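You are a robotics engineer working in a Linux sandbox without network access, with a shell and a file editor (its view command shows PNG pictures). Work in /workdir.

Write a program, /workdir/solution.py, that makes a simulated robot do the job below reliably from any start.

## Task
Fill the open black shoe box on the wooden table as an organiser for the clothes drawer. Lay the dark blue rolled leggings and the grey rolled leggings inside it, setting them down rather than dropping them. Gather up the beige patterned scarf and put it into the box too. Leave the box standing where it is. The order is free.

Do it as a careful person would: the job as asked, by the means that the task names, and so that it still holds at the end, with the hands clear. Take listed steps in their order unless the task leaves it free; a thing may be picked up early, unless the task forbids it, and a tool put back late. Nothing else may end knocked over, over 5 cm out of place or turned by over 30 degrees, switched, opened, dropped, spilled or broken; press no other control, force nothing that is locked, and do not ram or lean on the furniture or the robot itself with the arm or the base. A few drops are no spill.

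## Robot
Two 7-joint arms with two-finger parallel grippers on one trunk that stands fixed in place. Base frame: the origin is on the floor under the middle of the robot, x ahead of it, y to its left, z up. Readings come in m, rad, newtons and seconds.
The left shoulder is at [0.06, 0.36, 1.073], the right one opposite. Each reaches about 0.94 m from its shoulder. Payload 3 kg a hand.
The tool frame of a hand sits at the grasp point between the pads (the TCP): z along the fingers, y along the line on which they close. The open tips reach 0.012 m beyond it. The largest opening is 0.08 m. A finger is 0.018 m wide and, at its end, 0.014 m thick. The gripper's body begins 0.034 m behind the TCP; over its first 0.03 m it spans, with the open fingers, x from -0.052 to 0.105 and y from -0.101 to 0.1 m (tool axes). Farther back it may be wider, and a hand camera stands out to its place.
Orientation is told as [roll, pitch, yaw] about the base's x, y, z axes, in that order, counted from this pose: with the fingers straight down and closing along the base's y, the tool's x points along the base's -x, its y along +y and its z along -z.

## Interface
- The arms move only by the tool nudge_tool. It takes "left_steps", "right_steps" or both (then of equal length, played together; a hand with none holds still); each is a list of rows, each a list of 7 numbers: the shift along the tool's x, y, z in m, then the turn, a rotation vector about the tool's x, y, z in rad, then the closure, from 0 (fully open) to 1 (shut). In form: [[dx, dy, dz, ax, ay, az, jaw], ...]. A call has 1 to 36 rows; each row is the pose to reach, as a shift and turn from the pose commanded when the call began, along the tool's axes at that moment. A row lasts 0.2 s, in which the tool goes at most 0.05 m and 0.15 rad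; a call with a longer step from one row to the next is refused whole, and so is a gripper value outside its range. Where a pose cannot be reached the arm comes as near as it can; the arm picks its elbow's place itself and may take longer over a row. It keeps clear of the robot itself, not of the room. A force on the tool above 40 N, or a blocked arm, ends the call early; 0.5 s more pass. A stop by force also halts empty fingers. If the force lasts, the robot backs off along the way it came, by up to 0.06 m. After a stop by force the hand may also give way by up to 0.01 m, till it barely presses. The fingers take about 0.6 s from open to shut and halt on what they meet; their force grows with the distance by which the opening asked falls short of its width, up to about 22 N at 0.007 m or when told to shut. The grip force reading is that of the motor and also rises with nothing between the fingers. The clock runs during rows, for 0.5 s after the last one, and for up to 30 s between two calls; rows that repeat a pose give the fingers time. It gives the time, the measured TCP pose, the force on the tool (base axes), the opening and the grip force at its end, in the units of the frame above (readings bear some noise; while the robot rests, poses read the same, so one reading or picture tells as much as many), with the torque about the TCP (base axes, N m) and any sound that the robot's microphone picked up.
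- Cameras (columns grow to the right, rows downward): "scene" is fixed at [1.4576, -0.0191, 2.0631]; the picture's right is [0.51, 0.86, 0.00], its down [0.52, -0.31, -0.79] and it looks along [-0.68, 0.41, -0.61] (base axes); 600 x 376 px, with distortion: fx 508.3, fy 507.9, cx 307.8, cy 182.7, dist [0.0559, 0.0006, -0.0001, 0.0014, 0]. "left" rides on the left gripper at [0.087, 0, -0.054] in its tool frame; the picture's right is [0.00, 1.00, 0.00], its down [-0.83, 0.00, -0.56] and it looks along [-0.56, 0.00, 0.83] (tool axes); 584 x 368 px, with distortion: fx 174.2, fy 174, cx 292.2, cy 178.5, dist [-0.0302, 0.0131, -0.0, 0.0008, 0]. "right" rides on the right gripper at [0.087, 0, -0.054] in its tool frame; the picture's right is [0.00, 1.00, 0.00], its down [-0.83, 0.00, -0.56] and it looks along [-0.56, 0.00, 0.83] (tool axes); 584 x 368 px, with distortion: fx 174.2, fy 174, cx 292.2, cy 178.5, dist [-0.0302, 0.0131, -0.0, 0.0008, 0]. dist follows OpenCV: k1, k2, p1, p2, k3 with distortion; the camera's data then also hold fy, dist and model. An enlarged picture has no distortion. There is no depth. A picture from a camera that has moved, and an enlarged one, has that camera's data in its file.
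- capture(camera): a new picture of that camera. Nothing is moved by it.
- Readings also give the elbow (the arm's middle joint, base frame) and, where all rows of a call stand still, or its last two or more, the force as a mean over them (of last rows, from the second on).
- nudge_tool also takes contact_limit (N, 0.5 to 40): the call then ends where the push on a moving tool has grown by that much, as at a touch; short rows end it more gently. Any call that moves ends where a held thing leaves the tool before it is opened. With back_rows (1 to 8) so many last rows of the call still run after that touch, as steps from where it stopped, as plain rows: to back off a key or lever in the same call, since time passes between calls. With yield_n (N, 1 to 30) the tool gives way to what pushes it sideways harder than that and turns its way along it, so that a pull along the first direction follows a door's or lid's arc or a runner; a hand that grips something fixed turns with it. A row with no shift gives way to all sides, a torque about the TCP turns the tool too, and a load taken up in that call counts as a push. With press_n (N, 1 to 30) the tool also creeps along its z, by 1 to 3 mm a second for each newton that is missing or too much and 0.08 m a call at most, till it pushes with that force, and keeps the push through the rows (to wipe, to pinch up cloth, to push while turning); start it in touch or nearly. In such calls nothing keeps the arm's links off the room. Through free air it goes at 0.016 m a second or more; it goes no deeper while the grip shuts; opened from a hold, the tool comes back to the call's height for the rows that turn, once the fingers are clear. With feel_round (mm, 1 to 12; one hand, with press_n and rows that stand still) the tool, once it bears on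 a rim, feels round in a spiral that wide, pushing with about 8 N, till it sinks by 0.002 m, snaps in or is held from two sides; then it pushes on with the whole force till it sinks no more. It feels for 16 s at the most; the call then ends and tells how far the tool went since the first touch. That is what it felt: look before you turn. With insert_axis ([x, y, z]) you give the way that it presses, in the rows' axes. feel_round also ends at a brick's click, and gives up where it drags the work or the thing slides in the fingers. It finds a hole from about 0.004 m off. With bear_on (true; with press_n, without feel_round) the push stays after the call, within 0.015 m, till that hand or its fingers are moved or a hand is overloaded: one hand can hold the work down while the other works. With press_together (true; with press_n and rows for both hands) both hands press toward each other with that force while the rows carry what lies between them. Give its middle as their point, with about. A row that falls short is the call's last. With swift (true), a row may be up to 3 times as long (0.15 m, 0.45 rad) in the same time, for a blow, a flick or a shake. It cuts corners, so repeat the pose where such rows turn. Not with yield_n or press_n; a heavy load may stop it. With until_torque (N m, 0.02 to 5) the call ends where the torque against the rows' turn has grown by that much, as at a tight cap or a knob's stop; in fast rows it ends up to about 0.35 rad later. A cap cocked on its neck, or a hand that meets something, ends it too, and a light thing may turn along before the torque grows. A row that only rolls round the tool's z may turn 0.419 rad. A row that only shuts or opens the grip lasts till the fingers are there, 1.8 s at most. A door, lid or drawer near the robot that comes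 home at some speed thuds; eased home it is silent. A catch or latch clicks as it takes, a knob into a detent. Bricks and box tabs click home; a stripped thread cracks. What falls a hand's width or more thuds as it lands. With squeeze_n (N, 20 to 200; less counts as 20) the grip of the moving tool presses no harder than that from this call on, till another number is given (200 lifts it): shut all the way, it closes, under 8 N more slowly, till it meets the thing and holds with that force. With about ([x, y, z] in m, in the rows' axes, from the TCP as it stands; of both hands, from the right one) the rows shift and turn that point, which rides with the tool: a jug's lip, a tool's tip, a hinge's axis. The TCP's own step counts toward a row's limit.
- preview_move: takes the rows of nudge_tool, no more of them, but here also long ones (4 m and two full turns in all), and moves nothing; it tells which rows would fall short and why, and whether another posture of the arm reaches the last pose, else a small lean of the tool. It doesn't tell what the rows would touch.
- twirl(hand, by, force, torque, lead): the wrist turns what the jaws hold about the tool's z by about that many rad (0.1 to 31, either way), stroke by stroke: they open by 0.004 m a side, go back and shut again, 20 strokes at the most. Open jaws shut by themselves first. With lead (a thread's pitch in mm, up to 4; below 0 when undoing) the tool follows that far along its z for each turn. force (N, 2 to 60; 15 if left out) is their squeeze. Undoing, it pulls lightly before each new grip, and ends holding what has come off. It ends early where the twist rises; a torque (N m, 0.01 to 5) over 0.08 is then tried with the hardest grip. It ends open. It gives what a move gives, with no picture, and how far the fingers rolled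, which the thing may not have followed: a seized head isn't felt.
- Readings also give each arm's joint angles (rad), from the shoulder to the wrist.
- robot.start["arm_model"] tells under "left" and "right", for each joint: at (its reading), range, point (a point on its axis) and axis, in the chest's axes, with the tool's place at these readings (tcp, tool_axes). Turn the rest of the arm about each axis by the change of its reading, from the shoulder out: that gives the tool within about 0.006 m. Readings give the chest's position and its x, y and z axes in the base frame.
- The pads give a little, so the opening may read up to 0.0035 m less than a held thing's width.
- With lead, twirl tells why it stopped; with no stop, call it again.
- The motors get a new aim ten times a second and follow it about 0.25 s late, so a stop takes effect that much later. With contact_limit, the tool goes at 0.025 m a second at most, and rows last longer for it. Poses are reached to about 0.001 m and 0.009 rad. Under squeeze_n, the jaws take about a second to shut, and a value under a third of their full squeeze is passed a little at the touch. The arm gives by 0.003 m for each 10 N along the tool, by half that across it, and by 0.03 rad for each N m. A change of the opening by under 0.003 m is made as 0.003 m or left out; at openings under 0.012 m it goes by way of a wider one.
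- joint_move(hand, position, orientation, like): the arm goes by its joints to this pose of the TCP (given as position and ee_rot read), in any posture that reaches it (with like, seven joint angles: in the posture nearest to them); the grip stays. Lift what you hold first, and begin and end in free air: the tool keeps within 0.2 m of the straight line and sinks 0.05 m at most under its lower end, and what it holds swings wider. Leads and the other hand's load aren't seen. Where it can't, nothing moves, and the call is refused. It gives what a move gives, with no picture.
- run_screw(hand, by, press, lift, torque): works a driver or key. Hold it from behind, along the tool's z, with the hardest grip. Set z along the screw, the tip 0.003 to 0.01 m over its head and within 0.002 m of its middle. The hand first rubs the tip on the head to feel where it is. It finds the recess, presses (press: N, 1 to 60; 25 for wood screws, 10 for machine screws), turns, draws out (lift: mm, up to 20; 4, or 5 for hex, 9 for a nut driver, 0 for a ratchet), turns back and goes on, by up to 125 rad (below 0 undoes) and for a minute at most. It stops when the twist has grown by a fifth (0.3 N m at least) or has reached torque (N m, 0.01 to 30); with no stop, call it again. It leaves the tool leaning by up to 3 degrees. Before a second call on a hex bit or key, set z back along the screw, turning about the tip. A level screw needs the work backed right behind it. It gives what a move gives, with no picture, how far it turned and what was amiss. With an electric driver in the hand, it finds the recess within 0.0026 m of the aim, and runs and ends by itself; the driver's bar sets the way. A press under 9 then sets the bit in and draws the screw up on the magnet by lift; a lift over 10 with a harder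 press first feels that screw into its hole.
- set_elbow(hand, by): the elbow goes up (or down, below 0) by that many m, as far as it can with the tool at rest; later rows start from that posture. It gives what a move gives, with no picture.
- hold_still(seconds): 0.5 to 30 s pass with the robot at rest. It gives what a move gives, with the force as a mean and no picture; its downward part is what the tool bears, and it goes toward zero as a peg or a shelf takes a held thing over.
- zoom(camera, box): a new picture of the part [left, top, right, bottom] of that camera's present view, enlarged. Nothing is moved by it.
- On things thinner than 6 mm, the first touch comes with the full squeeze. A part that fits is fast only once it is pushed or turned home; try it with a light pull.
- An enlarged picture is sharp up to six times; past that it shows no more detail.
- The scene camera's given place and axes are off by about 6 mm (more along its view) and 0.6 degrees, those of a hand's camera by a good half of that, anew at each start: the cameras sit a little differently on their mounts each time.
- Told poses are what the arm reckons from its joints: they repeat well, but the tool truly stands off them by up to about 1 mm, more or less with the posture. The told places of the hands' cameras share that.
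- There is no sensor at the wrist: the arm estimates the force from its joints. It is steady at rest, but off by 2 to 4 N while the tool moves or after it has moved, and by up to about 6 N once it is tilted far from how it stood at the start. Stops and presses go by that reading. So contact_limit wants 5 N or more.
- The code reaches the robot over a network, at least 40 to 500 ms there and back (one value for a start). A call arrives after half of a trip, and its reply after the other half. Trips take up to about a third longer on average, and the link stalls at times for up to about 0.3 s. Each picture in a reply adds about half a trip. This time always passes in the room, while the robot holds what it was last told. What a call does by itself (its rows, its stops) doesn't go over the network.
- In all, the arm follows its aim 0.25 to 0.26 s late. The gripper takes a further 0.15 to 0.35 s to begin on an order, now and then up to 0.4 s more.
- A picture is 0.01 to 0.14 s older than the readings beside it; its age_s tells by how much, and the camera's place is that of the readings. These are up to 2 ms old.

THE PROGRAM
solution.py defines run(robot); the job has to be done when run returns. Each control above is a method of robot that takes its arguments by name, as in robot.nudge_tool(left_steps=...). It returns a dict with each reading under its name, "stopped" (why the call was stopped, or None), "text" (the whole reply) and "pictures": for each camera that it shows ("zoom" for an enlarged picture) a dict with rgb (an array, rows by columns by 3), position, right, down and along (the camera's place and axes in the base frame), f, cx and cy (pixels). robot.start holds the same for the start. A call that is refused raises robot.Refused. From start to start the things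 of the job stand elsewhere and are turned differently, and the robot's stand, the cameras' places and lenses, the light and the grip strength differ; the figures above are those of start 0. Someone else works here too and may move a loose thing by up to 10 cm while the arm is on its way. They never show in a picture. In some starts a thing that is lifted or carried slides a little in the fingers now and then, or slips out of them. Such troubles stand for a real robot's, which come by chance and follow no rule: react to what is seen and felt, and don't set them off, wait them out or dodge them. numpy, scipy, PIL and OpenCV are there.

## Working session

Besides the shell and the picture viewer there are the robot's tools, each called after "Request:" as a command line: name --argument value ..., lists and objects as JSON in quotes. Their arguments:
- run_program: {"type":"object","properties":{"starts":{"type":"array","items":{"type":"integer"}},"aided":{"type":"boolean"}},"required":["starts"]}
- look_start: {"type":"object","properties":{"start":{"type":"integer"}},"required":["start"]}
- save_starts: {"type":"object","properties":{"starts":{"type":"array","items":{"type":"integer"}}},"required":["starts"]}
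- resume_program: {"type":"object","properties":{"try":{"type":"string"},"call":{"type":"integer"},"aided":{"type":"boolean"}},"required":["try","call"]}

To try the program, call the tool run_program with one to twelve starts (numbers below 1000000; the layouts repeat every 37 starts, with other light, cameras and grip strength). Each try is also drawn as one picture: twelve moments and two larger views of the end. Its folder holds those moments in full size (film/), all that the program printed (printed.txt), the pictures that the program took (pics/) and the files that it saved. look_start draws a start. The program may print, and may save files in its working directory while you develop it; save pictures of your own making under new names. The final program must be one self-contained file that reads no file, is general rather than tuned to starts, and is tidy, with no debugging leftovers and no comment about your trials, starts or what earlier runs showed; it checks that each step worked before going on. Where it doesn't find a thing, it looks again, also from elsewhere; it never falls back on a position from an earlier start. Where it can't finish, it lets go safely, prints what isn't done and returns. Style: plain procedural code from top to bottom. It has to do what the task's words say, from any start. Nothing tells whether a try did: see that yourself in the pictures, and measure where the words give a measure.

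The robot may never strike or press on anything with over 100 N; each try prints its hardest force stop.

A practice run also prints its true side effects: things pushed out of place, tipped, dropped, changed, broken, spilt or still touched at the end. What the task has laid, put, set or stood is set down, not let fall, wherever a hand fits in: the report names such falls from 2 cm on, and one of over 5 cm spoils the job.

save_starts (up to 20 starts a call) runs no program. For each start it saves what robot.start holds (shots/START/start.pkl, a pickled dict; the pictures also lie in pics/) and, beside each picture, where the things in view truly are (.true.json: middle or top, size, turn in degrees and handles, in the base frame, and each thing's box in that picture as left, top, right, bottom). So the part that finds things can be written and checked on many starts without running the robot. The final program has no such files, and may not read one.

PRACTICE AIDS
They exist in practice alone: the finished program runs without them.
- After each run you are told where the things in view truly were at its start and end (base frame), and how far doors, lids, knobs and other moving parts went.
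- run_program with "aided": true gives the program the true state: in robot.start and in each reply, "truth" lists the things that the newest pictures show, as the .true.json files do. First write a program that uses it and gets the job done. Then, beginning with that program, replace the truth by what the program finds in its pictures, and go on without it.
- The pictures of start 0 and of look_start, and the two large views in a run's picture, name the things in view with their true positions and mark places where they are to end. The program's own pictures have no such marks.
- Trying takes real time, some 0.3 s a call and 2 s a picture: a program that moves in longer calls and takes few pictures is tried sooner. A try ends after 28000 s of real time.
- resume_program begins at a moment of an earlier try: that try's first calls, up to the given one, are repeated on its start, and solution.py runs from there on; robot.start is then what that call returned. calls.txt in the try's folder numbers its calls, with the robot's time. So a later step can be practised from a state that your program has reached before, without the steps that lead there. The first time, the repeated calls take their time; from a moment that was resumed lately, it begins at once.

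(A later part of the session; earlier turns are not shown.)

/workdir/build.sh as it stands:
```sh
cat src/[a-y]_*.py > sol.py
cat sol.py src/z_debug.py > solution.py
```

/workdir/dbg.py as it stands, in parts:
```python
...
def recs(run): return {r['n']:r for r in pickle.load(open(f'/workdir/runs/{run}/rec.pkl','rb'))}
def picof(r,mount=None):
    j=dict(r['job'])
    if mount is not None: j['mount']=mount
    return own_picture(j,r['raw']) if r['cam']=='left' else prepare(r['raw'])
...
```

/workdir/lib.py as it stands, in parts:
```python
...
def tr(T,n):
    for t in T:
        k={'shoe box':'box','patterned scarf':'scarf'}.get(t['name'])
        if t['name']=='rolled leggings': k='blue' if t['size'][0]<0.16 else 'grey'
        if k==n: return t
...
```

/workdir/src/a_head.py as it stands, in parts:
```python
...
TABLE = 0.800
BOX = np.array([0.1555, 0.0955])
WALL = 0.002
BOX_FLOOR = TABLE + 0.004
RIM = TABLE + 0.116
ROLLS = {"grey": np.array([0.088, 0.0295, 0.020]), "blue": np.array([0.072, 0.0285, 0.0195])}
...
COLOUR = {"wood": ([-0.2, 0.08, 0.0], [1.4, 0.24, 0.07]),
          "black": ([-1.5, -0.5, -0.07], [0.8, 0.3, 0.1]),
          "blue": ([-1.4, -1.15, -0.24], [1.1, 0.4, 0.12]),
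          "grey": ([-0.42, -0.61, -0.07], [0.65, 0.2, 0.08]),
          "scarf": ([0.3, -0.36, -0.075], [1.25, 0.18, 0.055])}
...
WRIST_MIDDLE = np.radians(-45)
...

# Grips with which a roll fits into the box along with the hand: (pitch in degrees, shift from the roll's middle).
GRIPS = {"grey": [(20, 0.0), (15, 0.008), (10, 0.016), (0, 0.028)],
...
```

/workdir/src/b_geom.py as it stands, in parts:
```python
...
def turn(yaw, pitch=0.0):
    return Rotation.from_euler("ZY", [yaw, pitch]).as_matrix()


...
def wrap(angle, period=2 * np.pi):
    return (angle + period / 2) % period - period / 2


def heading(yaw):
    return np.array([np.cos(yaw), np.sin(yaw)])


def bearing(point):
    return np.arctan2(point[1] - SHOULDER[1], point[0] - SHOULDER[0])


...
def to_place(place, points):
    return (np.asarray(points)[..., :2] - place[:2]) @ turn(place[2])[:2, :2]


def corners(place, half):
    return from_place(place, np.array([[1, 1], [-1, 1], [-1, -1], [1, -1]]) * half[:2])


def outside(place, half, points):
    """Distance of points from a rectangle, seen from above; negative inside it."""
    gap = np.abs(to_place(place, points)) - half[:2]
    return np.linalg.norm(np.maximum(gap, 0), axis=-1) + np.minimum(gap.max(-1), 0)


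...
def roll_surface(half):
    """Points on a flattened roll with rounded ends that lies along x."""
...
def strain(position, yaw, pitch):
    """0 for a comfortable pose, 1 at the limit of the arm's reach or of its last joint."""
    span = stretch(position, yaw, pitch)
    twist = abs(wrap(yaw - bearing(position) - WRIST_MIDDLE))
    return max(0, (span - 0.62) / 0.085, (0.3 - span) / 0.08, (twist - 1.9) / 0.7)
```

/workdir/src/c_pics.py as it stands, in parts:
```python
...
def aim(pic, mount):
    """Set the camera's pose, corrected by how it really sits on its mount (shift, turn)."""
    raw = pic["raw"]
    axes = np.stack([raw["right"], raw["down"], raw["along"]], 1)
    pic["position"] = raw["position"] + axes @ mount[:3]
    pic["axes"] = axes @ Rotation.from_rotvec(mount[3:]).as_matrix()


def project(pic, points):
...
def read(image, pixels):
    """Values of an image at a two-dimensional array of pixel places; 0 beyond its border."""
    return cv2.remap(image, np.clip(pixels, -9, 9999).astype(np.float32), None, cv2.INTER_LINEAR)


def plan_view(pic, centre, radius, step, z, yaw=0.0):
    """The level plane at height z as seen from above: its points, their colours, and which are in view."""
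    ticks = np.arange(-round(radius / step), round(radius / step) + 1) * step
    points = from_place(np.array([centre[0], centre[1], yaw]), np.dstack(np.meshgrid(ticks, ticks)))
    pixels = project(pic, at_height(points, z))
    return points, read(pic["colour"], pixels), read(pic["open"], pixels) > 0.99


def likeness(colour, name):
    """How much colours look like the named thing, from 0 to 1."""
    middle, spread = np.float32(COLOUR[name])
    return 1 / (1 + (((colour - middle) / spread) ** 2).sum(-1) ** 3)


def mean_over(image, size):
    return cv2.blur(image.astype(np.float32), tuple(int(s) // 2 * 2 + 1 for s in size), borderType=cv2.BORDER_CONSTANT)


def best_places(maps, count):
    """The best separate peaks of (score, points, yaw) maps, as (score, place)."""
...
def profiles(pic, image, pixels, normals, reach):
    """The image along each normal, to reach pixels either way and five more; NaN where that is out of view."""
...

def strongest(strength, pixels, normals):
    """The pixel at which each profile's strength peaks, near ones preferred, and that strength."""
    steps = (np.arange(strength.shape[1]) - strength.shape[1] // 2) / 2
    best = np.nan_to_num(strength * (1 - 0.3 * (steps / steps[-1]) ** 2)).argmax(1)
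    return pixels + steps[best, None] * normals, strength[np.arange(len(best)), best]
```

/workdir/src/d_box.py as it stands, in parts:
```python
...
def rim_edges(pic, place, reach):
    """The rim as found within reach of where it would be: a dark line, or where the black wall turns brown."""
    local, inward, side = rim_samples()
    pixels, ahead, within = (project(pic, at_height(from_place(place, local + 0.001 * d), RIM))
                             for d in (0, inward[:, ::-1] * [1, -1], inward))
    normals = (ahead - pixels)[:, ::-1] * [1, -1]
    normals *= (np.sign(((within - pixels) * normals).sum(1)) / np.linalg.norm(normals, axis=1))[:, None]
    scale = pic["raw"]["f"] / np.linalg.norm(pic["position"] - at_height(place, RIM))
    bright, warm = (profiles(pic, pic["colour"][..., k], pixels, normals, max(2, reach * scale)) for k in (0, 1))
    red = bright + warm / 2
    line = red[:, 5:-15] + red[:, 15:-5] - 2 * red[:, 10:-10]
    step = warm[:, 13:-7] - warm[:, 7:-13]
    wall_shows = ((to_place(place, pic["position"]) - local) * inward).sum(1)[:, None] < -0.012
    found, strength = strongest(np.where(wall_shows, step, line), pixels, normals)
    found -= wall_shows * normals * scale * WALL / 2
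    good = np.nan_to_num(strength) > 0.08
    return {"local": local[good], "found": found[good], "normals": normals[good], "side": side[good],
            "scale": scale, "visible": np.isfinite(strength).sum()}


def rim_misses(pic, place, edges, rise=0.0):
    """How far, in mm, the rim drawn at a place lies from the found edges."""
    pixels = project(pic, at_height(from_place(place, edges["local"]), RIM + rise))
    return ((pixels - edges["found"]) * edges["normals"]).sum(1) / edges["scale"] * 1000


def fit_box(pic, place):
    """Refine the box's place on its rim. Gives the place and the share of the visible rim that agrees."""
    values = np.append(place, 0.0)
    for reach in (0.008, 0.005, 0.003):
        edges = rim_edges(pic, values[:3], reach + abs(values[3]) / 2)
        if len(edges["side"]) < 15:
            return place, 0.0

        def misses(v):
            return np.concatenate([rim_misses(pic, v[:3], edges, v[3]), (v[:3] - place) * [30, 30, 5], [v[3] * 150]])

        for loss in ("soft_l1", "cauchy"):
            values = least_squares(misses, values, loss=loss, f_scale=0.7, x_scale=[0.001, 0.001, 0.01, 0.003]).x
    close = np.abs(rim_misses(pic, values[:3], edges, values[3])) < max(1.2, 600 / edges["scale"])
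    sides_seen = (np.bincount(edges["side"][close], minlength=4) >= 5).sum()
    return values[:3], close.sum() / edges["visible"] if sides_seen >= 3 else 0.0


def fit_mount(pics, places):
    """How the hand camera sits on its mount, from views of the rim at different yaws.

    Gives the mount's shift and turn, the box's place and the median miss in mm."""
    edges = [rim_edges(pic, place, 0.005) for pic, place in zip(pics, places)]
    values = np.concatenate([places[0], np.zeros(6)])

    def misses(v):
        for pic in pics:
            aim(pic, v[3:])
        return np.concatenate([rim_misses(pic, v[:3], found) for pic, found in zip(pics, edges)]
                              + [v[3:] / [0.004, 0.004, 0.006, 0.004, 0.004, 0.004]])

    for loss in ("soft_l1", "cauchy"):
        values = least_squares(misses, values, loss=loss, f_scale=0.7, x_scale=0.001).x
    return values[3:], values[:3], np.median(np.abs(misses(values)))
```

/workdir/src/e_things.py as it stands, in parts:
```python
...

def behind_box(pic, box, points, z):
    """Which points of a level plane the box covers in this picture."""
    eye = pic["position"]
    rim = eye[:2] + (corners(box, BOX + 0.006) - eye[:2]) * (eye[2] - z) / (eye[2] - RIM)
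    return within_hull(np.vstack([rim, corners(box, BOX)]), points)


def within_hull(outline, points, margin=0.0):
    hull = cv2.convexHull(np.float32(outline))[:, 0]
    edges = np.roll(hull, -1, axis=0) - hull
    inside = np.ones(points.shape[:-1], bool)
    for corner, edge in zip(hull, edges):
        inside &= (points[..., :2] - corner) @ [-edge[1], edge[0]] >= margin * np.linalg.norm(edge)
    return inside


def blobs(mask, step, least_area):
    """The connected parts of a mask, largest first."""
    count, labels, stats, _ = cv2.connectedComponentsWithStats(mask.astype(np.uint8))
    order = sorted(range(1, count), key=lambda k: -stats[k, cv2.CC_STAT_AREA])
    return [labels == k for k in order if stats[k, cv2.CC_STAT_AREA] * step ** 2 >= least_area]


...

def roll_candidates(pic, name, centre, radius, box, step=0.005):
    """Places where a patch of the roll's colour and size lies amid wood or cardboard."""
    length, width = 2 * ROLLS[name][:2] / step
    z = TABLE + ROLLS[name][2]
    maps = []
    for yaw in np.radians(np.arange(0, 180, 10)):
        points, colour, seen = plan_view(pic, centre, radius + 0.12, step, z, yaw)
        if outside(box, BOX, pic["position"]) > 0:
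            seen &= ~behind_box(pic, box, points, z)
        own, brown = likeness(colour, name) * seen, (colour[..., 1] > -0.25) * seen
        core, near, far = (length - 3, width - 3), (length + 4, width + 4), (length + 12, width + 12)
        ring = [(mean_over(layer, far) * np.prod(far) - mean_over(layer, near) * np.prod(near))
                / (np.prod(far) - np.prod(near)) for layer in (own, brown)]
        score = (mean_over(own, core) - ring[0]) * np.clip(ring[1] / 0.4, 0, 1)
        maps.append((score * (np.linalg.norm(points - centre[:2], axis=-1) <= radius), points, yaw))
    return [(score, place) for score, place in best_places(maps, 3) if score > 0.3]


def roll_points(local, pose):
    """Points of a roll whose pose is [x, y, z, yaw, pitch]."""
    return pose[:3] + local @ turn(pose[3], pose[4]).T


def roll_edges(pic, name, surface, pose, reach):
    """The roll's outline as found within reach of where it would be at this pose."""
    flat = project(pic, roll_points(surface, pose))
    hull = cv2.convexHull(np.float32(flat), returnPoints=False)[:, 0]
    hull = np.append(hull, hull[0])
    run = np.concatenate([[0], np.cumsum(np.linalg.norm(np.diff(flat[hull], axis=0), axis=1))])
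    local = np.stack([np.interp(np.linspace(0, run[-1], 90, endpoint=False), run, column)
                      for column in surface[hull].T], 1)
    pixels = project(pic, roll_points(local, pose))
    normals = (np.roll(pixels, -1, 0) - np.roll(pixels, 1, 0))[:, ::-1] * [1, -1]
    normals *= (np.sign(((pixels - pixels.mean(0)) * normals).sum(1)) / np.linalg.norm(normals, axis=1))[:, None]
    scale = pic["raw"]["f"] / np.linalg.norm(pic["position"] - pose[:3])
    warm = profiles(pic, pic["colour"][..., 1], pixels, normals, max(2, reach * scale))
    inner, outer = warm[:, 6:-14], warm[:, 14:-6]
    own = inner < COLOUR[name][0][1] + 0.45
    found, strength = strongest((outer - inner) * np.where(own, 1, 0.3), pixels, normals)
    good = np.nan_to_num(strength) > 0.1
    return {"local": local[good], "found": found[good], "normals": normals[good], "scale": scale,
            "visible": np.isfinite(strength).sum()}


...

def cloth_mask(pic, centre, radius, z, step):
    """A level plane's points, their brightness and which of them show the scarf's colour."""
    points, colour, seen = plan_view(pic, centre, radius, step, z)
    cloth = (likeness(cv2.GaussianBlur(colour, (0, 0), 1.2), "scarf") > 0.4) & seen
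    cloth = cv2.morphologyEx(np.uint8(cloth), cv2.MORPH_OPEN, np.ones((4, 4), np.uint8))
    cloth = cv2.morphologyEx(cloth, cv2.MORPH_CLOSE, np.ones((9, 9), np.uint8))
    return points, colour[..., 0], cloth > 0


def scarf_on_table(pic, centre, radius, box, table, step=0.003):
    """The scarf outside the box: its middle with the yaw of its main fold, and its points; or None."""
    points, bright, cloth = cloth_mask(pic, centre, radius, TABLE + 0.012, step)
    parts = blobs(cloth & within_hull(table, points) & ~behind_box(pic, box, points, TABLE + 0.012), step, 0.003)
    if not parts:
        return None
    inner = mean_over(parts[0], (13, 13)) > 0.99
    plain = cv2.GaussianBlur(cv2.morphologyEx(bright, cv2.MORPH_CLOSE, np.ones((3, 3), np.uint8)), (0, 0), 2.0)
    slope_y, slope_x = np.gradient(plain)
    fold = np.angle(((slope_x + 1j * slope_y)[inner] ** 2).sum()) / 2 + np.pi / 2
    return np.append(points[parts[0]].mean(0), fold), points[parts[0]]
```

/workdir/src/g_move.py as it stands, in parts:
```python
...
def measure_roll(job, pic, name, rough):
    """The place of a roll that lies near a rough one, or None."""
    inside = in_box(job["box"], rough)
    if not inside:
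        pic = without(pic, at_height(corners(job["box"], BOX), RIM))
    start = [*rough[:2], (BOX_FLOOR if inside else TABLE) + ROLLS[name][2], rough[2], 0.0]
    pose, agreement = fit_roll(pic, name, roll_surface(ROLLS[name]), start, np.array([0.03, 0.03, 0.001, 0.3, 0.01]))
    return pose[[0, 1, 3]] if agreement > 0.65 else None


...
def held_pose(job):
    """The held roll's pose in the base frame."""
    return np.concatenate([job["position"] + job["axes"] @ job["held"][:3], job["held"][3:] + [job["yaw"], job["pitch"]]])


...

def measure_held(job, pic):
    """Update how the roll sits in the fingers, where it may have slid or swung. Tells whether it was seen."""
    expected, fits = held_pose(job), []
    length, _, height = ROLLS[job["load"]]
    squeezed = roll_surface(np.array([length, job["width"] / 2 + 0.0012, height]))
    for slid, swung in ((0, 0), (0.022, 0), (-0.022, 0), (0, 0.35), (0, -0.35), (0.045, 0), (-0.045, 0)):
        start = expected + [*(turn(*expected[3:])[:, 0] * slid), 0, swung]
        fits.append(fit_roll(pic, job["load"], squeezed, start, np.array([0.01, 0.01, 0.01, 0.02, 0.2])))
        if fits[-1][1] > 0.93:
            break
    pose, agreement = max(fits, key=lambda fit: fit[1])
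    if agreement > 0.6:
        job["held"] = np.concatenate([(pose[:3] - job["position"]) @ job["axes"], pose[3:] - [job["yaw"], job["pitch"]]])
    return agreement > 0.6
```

View /workdir/pics/a.png

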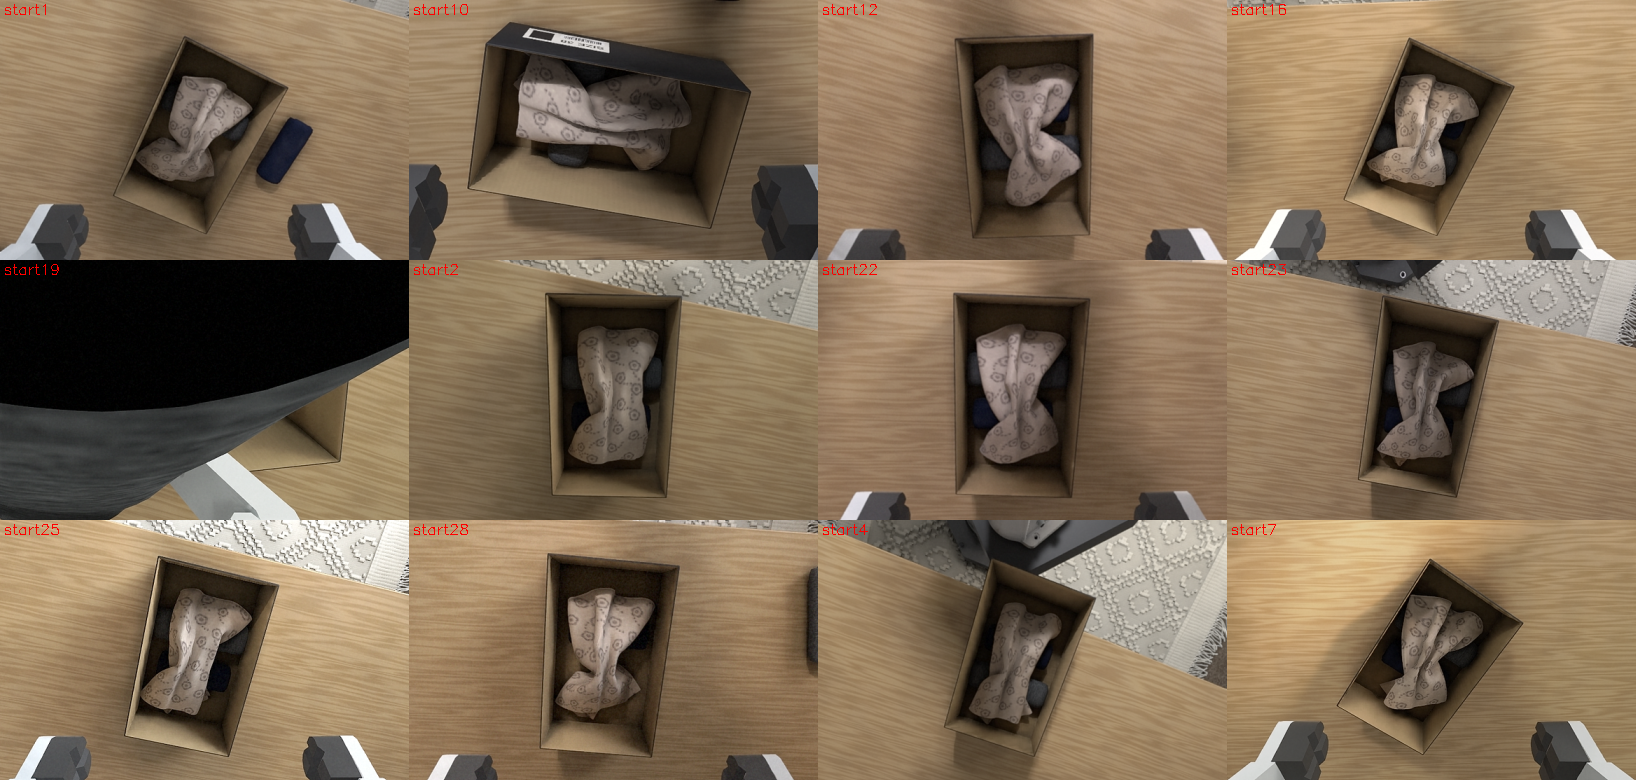

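```bash
cd /workdir && python - <<'E'
def sub(f,a,b,new):
    s=open(f).read(); i=s.index(a); j=s.index(b,i) if b else len(s); open(f,'w').write(s[:i]+new+s[j:])
def rep(f,a,new):
    s=open(f).read(); assert a in s,a; open(f,'w').write(s.replace(a,new))
rep('src/a_head.py','"grey": ([-0.42, -0.61, -0.07], [0.65, 0.2, 0.08])','"grey": ([-0.65, -0.59, -0.07], [1.0, 0.19, 0.08])')
rep('src/a_head.py','"blue": ([-1.4, -1.15, -0.24], [1.1, 0.4, 0.12])','"blue": ([-1.6, -1.15, -0.24], [1.3, 0.4, 0.12])')
rep('src/a_head.py','''          "black": ([-1.5, -0.5, -0.07], [0.8, 0.3, 0.1]),\n''','')
sub('src/a_head.py','# Grips with',None,'''# Grips that leave a roll's near end in the camera's view: (pitch in degrees, shift from the roll's middle).
GRIPS = {"grey": [(20, 0.0), (15, 0.0), (10, 0.0), (3, 0.0)],
         "blue": [(20, 0.0), (20, -0.015), (20, 0.015), (10, 0.007), (3, 0.007)]}
''')
rep('src/b_geom.py','''    twist = abs(wrap(yaw - bearing(position) - WRIST_MIDDLE))
''','''    twist = abs(wrap(yaw - bearing(position) - WRIST_MIDDLE) - 0.9 * pitch * np.sin(yaw - bearing(position)))
''')
sub('src/c_pics.py','def strongest(',None,'''def strongest(strength, pixels, normals):
    """The pixel at which each profile's strength peaks, near ones preferred, and that strength."""
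    steps = (np.arange(strength.shape[1]) - strength.shape[1] // 2) / 2
    best = np.nan_to_num(strength * (1 - 0.3 * (steps / steps[-1]) ** 2)).argmax(1)
    return pixels + steps[best, None] * normals, strength[np.arange(len(best)), best]


def robust_fit(misses, start, expected, slack):
    """The values that make misses(values) small, strays aside, and lie within about slack of the expected ones."""
    def costs(values, power):
        miss = misses(values)
        return np.concatenate([miss / (1 + (miss / 0.7) ** 2) ** power, (values - expected) / slack])

    for power in (0.25, 0.4):
        start = least_squares(costs, start, x_scale=slack, args=(power,), ftol=1e-4).x
    return start
''')
sub('src/d_box.py','    bright, warm = (profiles(','    good = np.nan_to_num(strength) > 0.08','''    bright, warm = (profiles(pic, pic["colour"][..., k], pixels, normals, max(2, reach * scale)) for k in (0, 1))
    red = bright + warm / 2
    line = red[:, 5:-15] + red[:, 15:-5] - 2 * red[:, 10:-10]
    step = warm[:, 13:-7] - warm[:, 7:-13]
    # From right above a wall the floor's seam is a second line just inside the rim: only the outer one counts.
    eye_inside = ((to_place(place, pic["position"]) - local) * inward).sum(1)[:, None]
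    lines_so_far = np.cumsum(line > np.maximum(0.4 * line.max(1, keepdims=True), 0.12), axis=1) > 0
    line *= (eye_inside > 0.06) | (np.cumsum(lines_so_far, axis=1) <= 5)
    wall_shows = eye_inside < -0.012
    found, strength = strongest(np.where(wall_shows, step, line), pixels, normals)
    found -= wall_shows * normals * scale * WALL / 2
''')
sub('src/d_box.py','def fit_box(',None,'''def fit_box(pic, place):
    """Refine the box's place on its rim. Gives the place and the share of the visible rim that agrees."""
    expected = values = np.append(place, 0.0)
    for reach in (0.008, 0.005, 0.003):
        edges = rim_edges(pic, values[:3], reach + abs(values[3]) / 2)
        if len(edges["side"]) < 15:
            return place, 0.0
        values = robust_fit(lambda v: rim_misses(pic, v[:3], edges, v[3]), values, expected,
                            np.array([0.03, 0.03, 0.2, 0.005]))
    close = np.abs(rim_misses(pic, values[:3], edges, values[3])) < max(1.2, 600 / edges["scale"])
    sides_seen = (np.bincount(edges["side"][close], minlength=4) >= 5).sum()
    return values[:3], close.sum() / edges["visible"] if sides_seen >= 3 else 0.0


def fit_mount(pics, places):
    """How the hand camera sits on its mount, from views of the rim at different yaws and heights.

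    Gives the mount's shift and turn, the box's place and the worst view's median miss in mm."""
    places = [np.append(place[:2], places[0][2] + wrap(place[2] - places[0][2], np.pi)) for place in places]
    expected = values = np.concatenate([np.mean(places, axis=0), np.zeros(6)])
    slack = np.array([0.03, 0.03, 0.2, 0.0015, 0.0015, 0.0025, 0.003, 0.003, 0.003])

    def misses(v):
        for pic in pics:
            aim(pic, v[3:])
        return [rim_misses(pic, v[:3], found) for pic, found in zip(pics, edges)]

    for reach in (0.005, 0.003):
        edges = [rim_edges(pic, place, reach) for pic, place in zip(pics, places)]
        values = robust_fit(lambda v: np.concatenate(misses(v)), values, expected, slack)
        places = [values[:3]] * len(pics)
        worst = max(np.median(np.abs(miss)) if len(miss) > 20 else np.inf for miss in misses(values))
    return values[3:], values[:3], worst
''')
sub('src/e_things.py','def behind_box(','def within_hull(','''def in_sight(pic, box, points, z, inside):
    """Which points of a level plane show in this picture, inside the box or outside it."""
    eye = pic["position"]
    rim = eye[:2] + (corners(box, BOX + (-0.004 if inside else 0.006)) - eye[:2]) * (eye[2] - z) / (eye[2] - RIM)
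    if inside:
        return within_hull(rim, points) & (outside(box, BOX, points) < 0)
    return ~within_hull(np.vstack([rim, corners(box, BOX)]), points)


''')
sub('src/e_things.py','def roll_candidates(','def roll_points(','''def roll_candidates(pic, name, centre, radius, box, inside, step=0.005):
    """Places inside the box or outside it where a patch of the roll's colour and size has warmer surroundings."""
    length, width = 2 * ROLLS[name][:2] / step
    z = TABLE + 0.03
    maps = []
    for yaw in np.radians(np.arange(0, 180, 10)):
        points, colour, seen = plan_view(pic, centre, radius + 0.12, step, z, yaw)
        seen &= in_sight(pic, box, points, z, inside)
        own, warmer = likeness(colour, name) * seen, (colour[..., 1] > -0.4) * seen
        core, near, far = (length - 3, width - 3), (length + 4, width + 4), (length + 12, width + 12)
        ring = [(mean_over(layer, far) * np.prod(far) - mean_over(layer, near) * np.prod(near))
                / (np.prod(far) - np.prod(near)) for layer in (own, warmer)]
        score = (mean_over(own, core) - ring[0]) * (1 if inside else np.clip(ring[1] / 0.4, 0, 1))
        maps.append((score * (np.linalg.norm(points - centre[:2], axis=-1) <= radius), points, yaw))
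    return [(score, place) for score, place in best_places(maps, 3) if score > 0.3]


''')
sub('src/e_things.py','    warm = profiles(pic, pic["colour"][..., 1], pixels','def cloth_mask(','''    bright, warm = (profiles(pic, pic["colour"][..., k], pixels, normals, max(2, reach * scale)) for k in (0, 1))
    contrast = np.abs(warm[:, 14:-6] - warm[:, 6:-14]) + 0.2 * np.abs(bright[:, 14:-6] - bright[:, 6:-14])
    own = np.abs(warm[:, 6:-14] - COLOUR[name][0][1]) < 0.1 + COLOUR[name][1][1]
    found, strength = strongest(contrast * np.where(own, 1, 0.3), pixels, normals)
    good = np.nan_to_num(strength) > 0.14
    at_end = (local[:, 0] < 0) & (np.abs(local[:, 1]) < 0.6 * surface[:, 1].max())
    return {"local": local[good], "found": found[good], "normals": normals[good], "at_end": at_end[good],
            "scale": scale, "visible": np.isfinite(strength).sum(), "end_points": max(at_end.sum(), 1)}


def fit_roll(pic, name, surface, expected, slack):
    """Refine a roll's pose on its outline; slack tells how far each number may be off.

    Gives the pose, the share of the visible outline that agrees, and the share of its -x end that does."""
    def misses(v):
        pixels = project(pic, roll_points(edges["local"], v))
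        return ((pixels - edges["found"]) * edges["normals"]).sum(1) / edges["scale"] * 1000

    pose = expected
    for reach in (0.016, 0.010, 0.006, 0.004):
        edges = roll_edges(pic, name, surface, pose, reach)
        if len(edges["local"]) < 15:
            return expected, 0.0, 0.0
        pose = robust_fit(misses, pose, expected, slack)
    close = np.abs(misses(pose)) < 2.5
    return pose, close.sum() / edges["visible"], (close & edges["at_end"]).sum() / edges["end_points"]


''')
sub('src/e_things.py','def scarf_on_table(',None,'''def scarf_in_box(pic, box, step=0.003):
    """Points of the scarf inside the box."""
    points, _, cloth = cloth_mask(pic, box, 0.19, TABLE + 0.065, step)
    parts = blobs(cloth & in_sight(pic, box, points, TABLE + 0.065, True), step, 0.001)
    return points[parts[0]] if parts else np.zeros((0, 2))


def scarf_over_rim(pic, box, step=0.002):
    """Whether cloth lies across the rim, in a picture from above the box."""
    points, colour, _ = plan_view(pic, box, 0.2, step, RIM)
    beyond = outside(box, BOX, points)
    cloth = likeness(cv2.GaussianBlur(colour, (0, 0), 1.0), "scarf") > 0.4
    cloth = cv2.morphologyEx(np.uint8(cloth), cv2.MORPH_OPEN, np.ones((4, 4), np.uint8)) > 0
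    return any(beyond[part].min() < -0.012 and beyond[part].max() > 0.001
               for part in blobs(cloth & (np.abs(beyond + 0.005) < 0.011), step, 0.0002))


def scarf_on_table(pic, centre, radius, box, table, step=0.003):
    """Points of the scarf outside the box, and the yaw of its main fold."""
    z = TABLE + 0.012
    points, bright, cloth = cloth_mask(pic, centre, radius, z, step)
    parts = blobs(cloth & within_hull(table, points) & in_sight(pic, box, points, z, False), step, 0.003)
    if not parts:
        return np.zeros((0, 2)), 0.0
    inner = mean_over(parts[0], (13, 13)) > 0.99
    plain = cv2.GaussianBlur(cv2.morphologyEx(bright, cv2.MORPH_CLOSE, np.ones((3, 3), np.uint8)), (0, 0), 2.0)
    slope_y, slope_x = np.gradient(plain)
    return points[parts[0]], np.angle(((slope_x + 1j * slope_y)[inner] ** 2).sum()) / 2 + np.pi / 2
''')
sub('src/g_move.py','def measure_held(',None,'''def measure_held(job, pic):
    """Update how the roll sits in the fingers, where it may have slid or swung. Tells whether it was seen."""
    length, _, height = ROLLS[job["load"]]
    squeezed = roll_surface(np.array([length, job["width"] / 2 + 0.0012, height]))
    expected, fits = held_pose(job), []
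    for swung, slid in itertools.product((0, 0.3, -0.3), (0, 0.02, -0.02, 0.04)):
        start = expected + [*(turn(*expected[3:])[:, 0] * slid), 0, swung]
        pose, outline, end = fit_roll(pic, job["load"], squeezed, start, np.array([0.01, 0.01, 0.01, 0.02, 0.2]))
        fits.append((outline + end / 2 if outline > 0.6 and end > 0.4 else 0, pose))
        if fits[-1][0] > 1.3:
            break
    score, pose = max(fits, key=lambda fit: fit[0])
    if score:
        job["held"] = np.concatenate([(pose[:3] - job["position"]) @ job["axes"],
                                      pose[3:] - [job["yaw"], job["pitch"]]])
    return score > 0
''')
rep('src/g_move.py','''    start = [*rough[:2], (BOX_FLOOR if inside else TABLE) + ROLLS[name][2], rough[2], 0.0]
    pose, agreement = fit_roll(pic, name, roll_surface(ROLLS[name]), start, np.array([0.03, 0.03, 0.001, 0.3, 0.01]))''','''    start = np.array([*rough[:2], (BOX_FLOOR if inside else TABLE) + ROLLS[name][2], rough[2], 0.0])
    pose, agreement, _ = fit_roll(pic, name, roll_surface(ROLLS[name]), start, np.array([0.03, 0.03, 0.001, 0.3, 0.01]))''')
E
sh build.sh; python t11.py
cat > t13.py <<'E'
from dbg import *
import time
M=pickle.load(open('mounts6.pkl','rb'))
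for run in [f.split('/')[-1] for f in sorted(glob.glob('runs/006_*'))]:
    R=recs(run); o=[]; t0=time.time()
    for n,r in R.items():
        j=dict(r['job'])
        if r['kind']=='capture' and j.get('held') is not None and len(o)<9 and r['truth'] and tr(r['truth'],j['load']):
            t=tr(r['truth'],j['load']); pic=picof(r); h=j['held'].copy(); res=[]
            for d in (0,0.018,-0.018):
                j['held']=np.array([d*0.94,0,d*.34,0,-j['pitch']]); ok=measure_held(j,pic); hp=held_pose(j); e=hp[:3]-t['centre']; res.append('%d'%round(e[:2]@heading(hp[3])*1000) if ok else 'X')
            o.append(f"{n}:{'/'.join(res)},z{e[2]*1000:.0f},{np.degrees(hp[4]):.0f}")
    print(run[9:],*o,'%.1fs'%(time.time()-t0))
E
python t13.py
```

```text
1 [ 1.3 -1.8  0.4] ag 1.00 1.00 miss 0.09 worst side 0.6 m [ 3. -1. -4.  6.  5.  1.] 0.8/1.00 2.1/1.00 2.8/0.98 2.1/1.00
10 [ 1.5  1.  -0.3] ag 1.00 1.00 miss 0.07 worst side 0.6 m [ 3. -1. -3.  7.  3. -0.] 2.5/1.00 0.8/1.00 2.6/1.00 0.8/1.00
12 [ 1.3 -0.5 -0.4] ag 0.98 0.99 miss 0.04 worst side 0.0 m [ 2.  2.  2. -2.  4.  0.] 2.0/1.00 0.8/1.00
16 [ 1.4 -1.1  0.2] ag 0.99 1.00 miss 0.09 worst side 0.6 m [ 0.  1. -3.  4.  1. -0.] 2.0/1.00 0.8/1.00 0.8/0.98 0.9/1.00
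19 [ 0.7 -0.4  0.2] ag 0.98 1.00 miss 0.04 worst side 0.2 m [-1.  1. -2. -4.  1. -0.] 1.2/1.00 2.5/0.87
2 [0.2 0.3 0.4] ag 1.00 1.00 miss 0.07 worst side 0.0 m [ 1.  0.  5. -2.  1. -0.] 1.6/1.00 0.8/1.00 2.8/0.94 1.6/1.00
22 [ 0.2 -0.1 -0.4] ag 1.00 0.99 miss 0.12 worst side 0.0 m [-0.  2. -5.  0.  2.  0.] 1.2/1.00 0.9/0.94 1.9/0.88 0.5/0.98
23 [ 0.5 -0.4  0.2] ag 0.98 1.00 miss 0.06 worst side 0.0 m [-1. -2.  3.  3. -2. -1.] 1.4/1.00 0.4/1.00 0.8/1.00 0.4/1.00
25 [0.7 0.  0.1] ag 0.98 0.97 miss 0.07 worst side 0.0 m [ 1.  1. -1.  2.  2.  0.] 0.4/0.98 0.8/1.00 1.6/1.00 2.7/1.00
28 [ 0.6  0.5 -0.3] ag 0.93 0.96 miss 0.08 worst side 0.0 m [-1.  2.  1.  0. -1. -1.] 0.8/1.00 0.8/1.00 0.8/1.00 0.8/0.98
4 [ 0.4  0.8 -0.2] ag 0.86 0.88 miss 0.50 worst side 0.8 m [ 2. -0. -4.  2.  2.  1.] 1.0/1.00 1.7/1.00 2.4/0.90
7 [ 0.9 -0.   0.3] ag 0.99 1.00 miss 0.10 worst side 0.0 m [-1.  1.  1.  1. -2. -1.] 0.4/1.00 2.4/0.94 0.4/0.98 2.3/0.86
41 [ 1.  -0.9  0.5] ag 0.85 0.84 miss 0.18 worst side 2.6 m [ 2.  2. -6. -1.  4.  1.]
48 [1.3 1.  0.5] ag 0.99 0.99 miss 0.08 worst side 0.6 m [ 6.  0.  4.  2. 10.  2.]
49 [ 0.  -0.2 -0.3] ag 1.00 1.00 miss 0.14 worst side 0.3 m [-1.  2. -5.  2. -3. -1.]
50 [-1.  -0.   0.9] ag 1.00 1.00 miss 0.05 worst side 0.0 m [-0.  2. -3. -2. -0. -1.]
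52 [-0.2  0.9  0.2] ag 0.91 1.00 miss 0.06 worst side 0.0 m [ 0.  2.  3. -2.  1.  0.]
56 [-0.2 -1.7  0.2] ag 0.95 1.00 miss 0.07 worst side 0.2 m [ 0.  1. -5.  1. -2. -1.]
57 [-0.1 -0.3  0. ] ag 0.89 1.00 miss 0.05 worst side 0.0 m [ 1. -1. -2.  2. -0. -0.]
59 [ 0.8 -1.3 -0.6] ag 1.00 1.00 miss 0.23 worst side 0.5 m [ 1.  0. -9.  5.  3.  1.]
62 [ 1.  -0.1 -0.1] ag 0.97 0.95 miss 0.22 worst side 0.6 m [ 4.  0. -4.  2.  5.  0.]
65 [ 1.2  0.4 -0.2] ag 0.94 0.94 miss 0.05 worst side 0.0 m [-1. -2.  2.  2. -2.  0.]
70 [-0.   0.7  0.5] ag 1.00 0.94 miss 0.03 worst side 0.0 m [-2.  1. -1. -1. -3. -1.]
74 [ 0.5  1.  -0.4] ag 1.00 1.00 miss 0.07 worst side 0.3 m [-1.  1.  5. -0. -2. -0.]
1 20:1/1/1,z3,-1 24:3/3/3,z5,-2 27:4/4/4,z2,1 0.8s
10 20:4/4/4,z5,-2 23:3/3/3,z5,-2 27:3/3/3,z6,-3 30:2/3/3,z5,-2 33:4/4/4,z7,-3 36:3/3/3,z5,0 40:4/4/4,z6,-3 43:3/3/3,z4,1 59:3/3/3,z5,-2 1.4s
12 19:X/X/X,z4,0 22:X/X/X,z4,0 25:X/X/X,z4,0 38:1/1/1,z4,-2 41:1/1/1,z3,3 44:1/1/1,z6,-3 2.6s
16 19:1/1/1,z5,-2 22:2/2/2,z4,-1 24:2/2/2,z5,-2 26:2/2/2,z4,-1 29:2/2/2,z5,-2 42:1/1/1,z4,-2 45:1/1/1,z4,3 48:1/1/1,z5,-2 1.2s
19 21:X/X/X,z6,0 37:X/X/X,z7,0 40:X/X/X,z1,0 43:X/X/X,z-13,0 45:X/X/X,z-12,0 48:X/X/X,z-18,0 54:X/X/X,z-17,0 60:X/X/X,z-17,0 66:X/X/X,z-16,0 2.2s
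2 31:0/0/0,z5,-2 34:0/0/0,z5,-2 36:0/0/0,z5,-2 39:1/1/1,z5,-2 62:1/1/2,z4,-1 65:1/1/1,z3,0 68:2/2/2,z5,-1 1.1s
22 19:0/0/0,z4,-2 22:-1/-1/-1,z4,-1 25:0/0/0,z6,-2 50:1/1/0,z3,-1 53:0/1/1,z3,1 56:1/1/1,z2,-2 59:0/0/1,z3,0 62:1/1/2,z3,-0 65:1/1/1,z5,0 1.5s
23 19:1/1/1,z3,-0 22:0/0/0,z4,-1 25:1/1/1,z3,-0 38:2/2/2,z3,-1 41:2/2/2,z3,1 44:2/2/2,z3,0 47:1/1/1,z3,1 50:1/1/1,z4,0 53:1/1/1,z3,0 1.4s
25 19:1/1/1,z4,-2 22:1/1/1,z5,-2 25:1/1/1,z4,-1 50:1/1/1,z1,2 53:1/2/2,z4,2 56:0/1/0,z0,4 59:0/2/2,z4,2 62:1/1/2,z5,2 1.5s
28 21:1/1/1,z3,-1 24:0/0/0,z2,0 42:0/0/0,z3,-1 45:1/1/1,z3,0 48:-1/0/-1,z3,-21 50:0/0/0,z3,0 53:-1/-1/-1,z3,-6 55:0/0/0,z2,-0 58:-1/-1/-1,z3,-13 1.7s
4 20:3/3/3,z4,-2 23:4/4/4,z3,1 26:5/5/5,z1,1 39:3/3/3,z2,-2 42:2/2/2,z3,0 45:3/3/3,z4,-3 1.0s
7 25:1/1/1,z3,-0 28:2/2/2,z4,-0 31:2/2/2,z1,2 69:2/2/2,z4,-2 72:2/2/3,z4,1 75:2/2/2,z5,-2 1.0s
```

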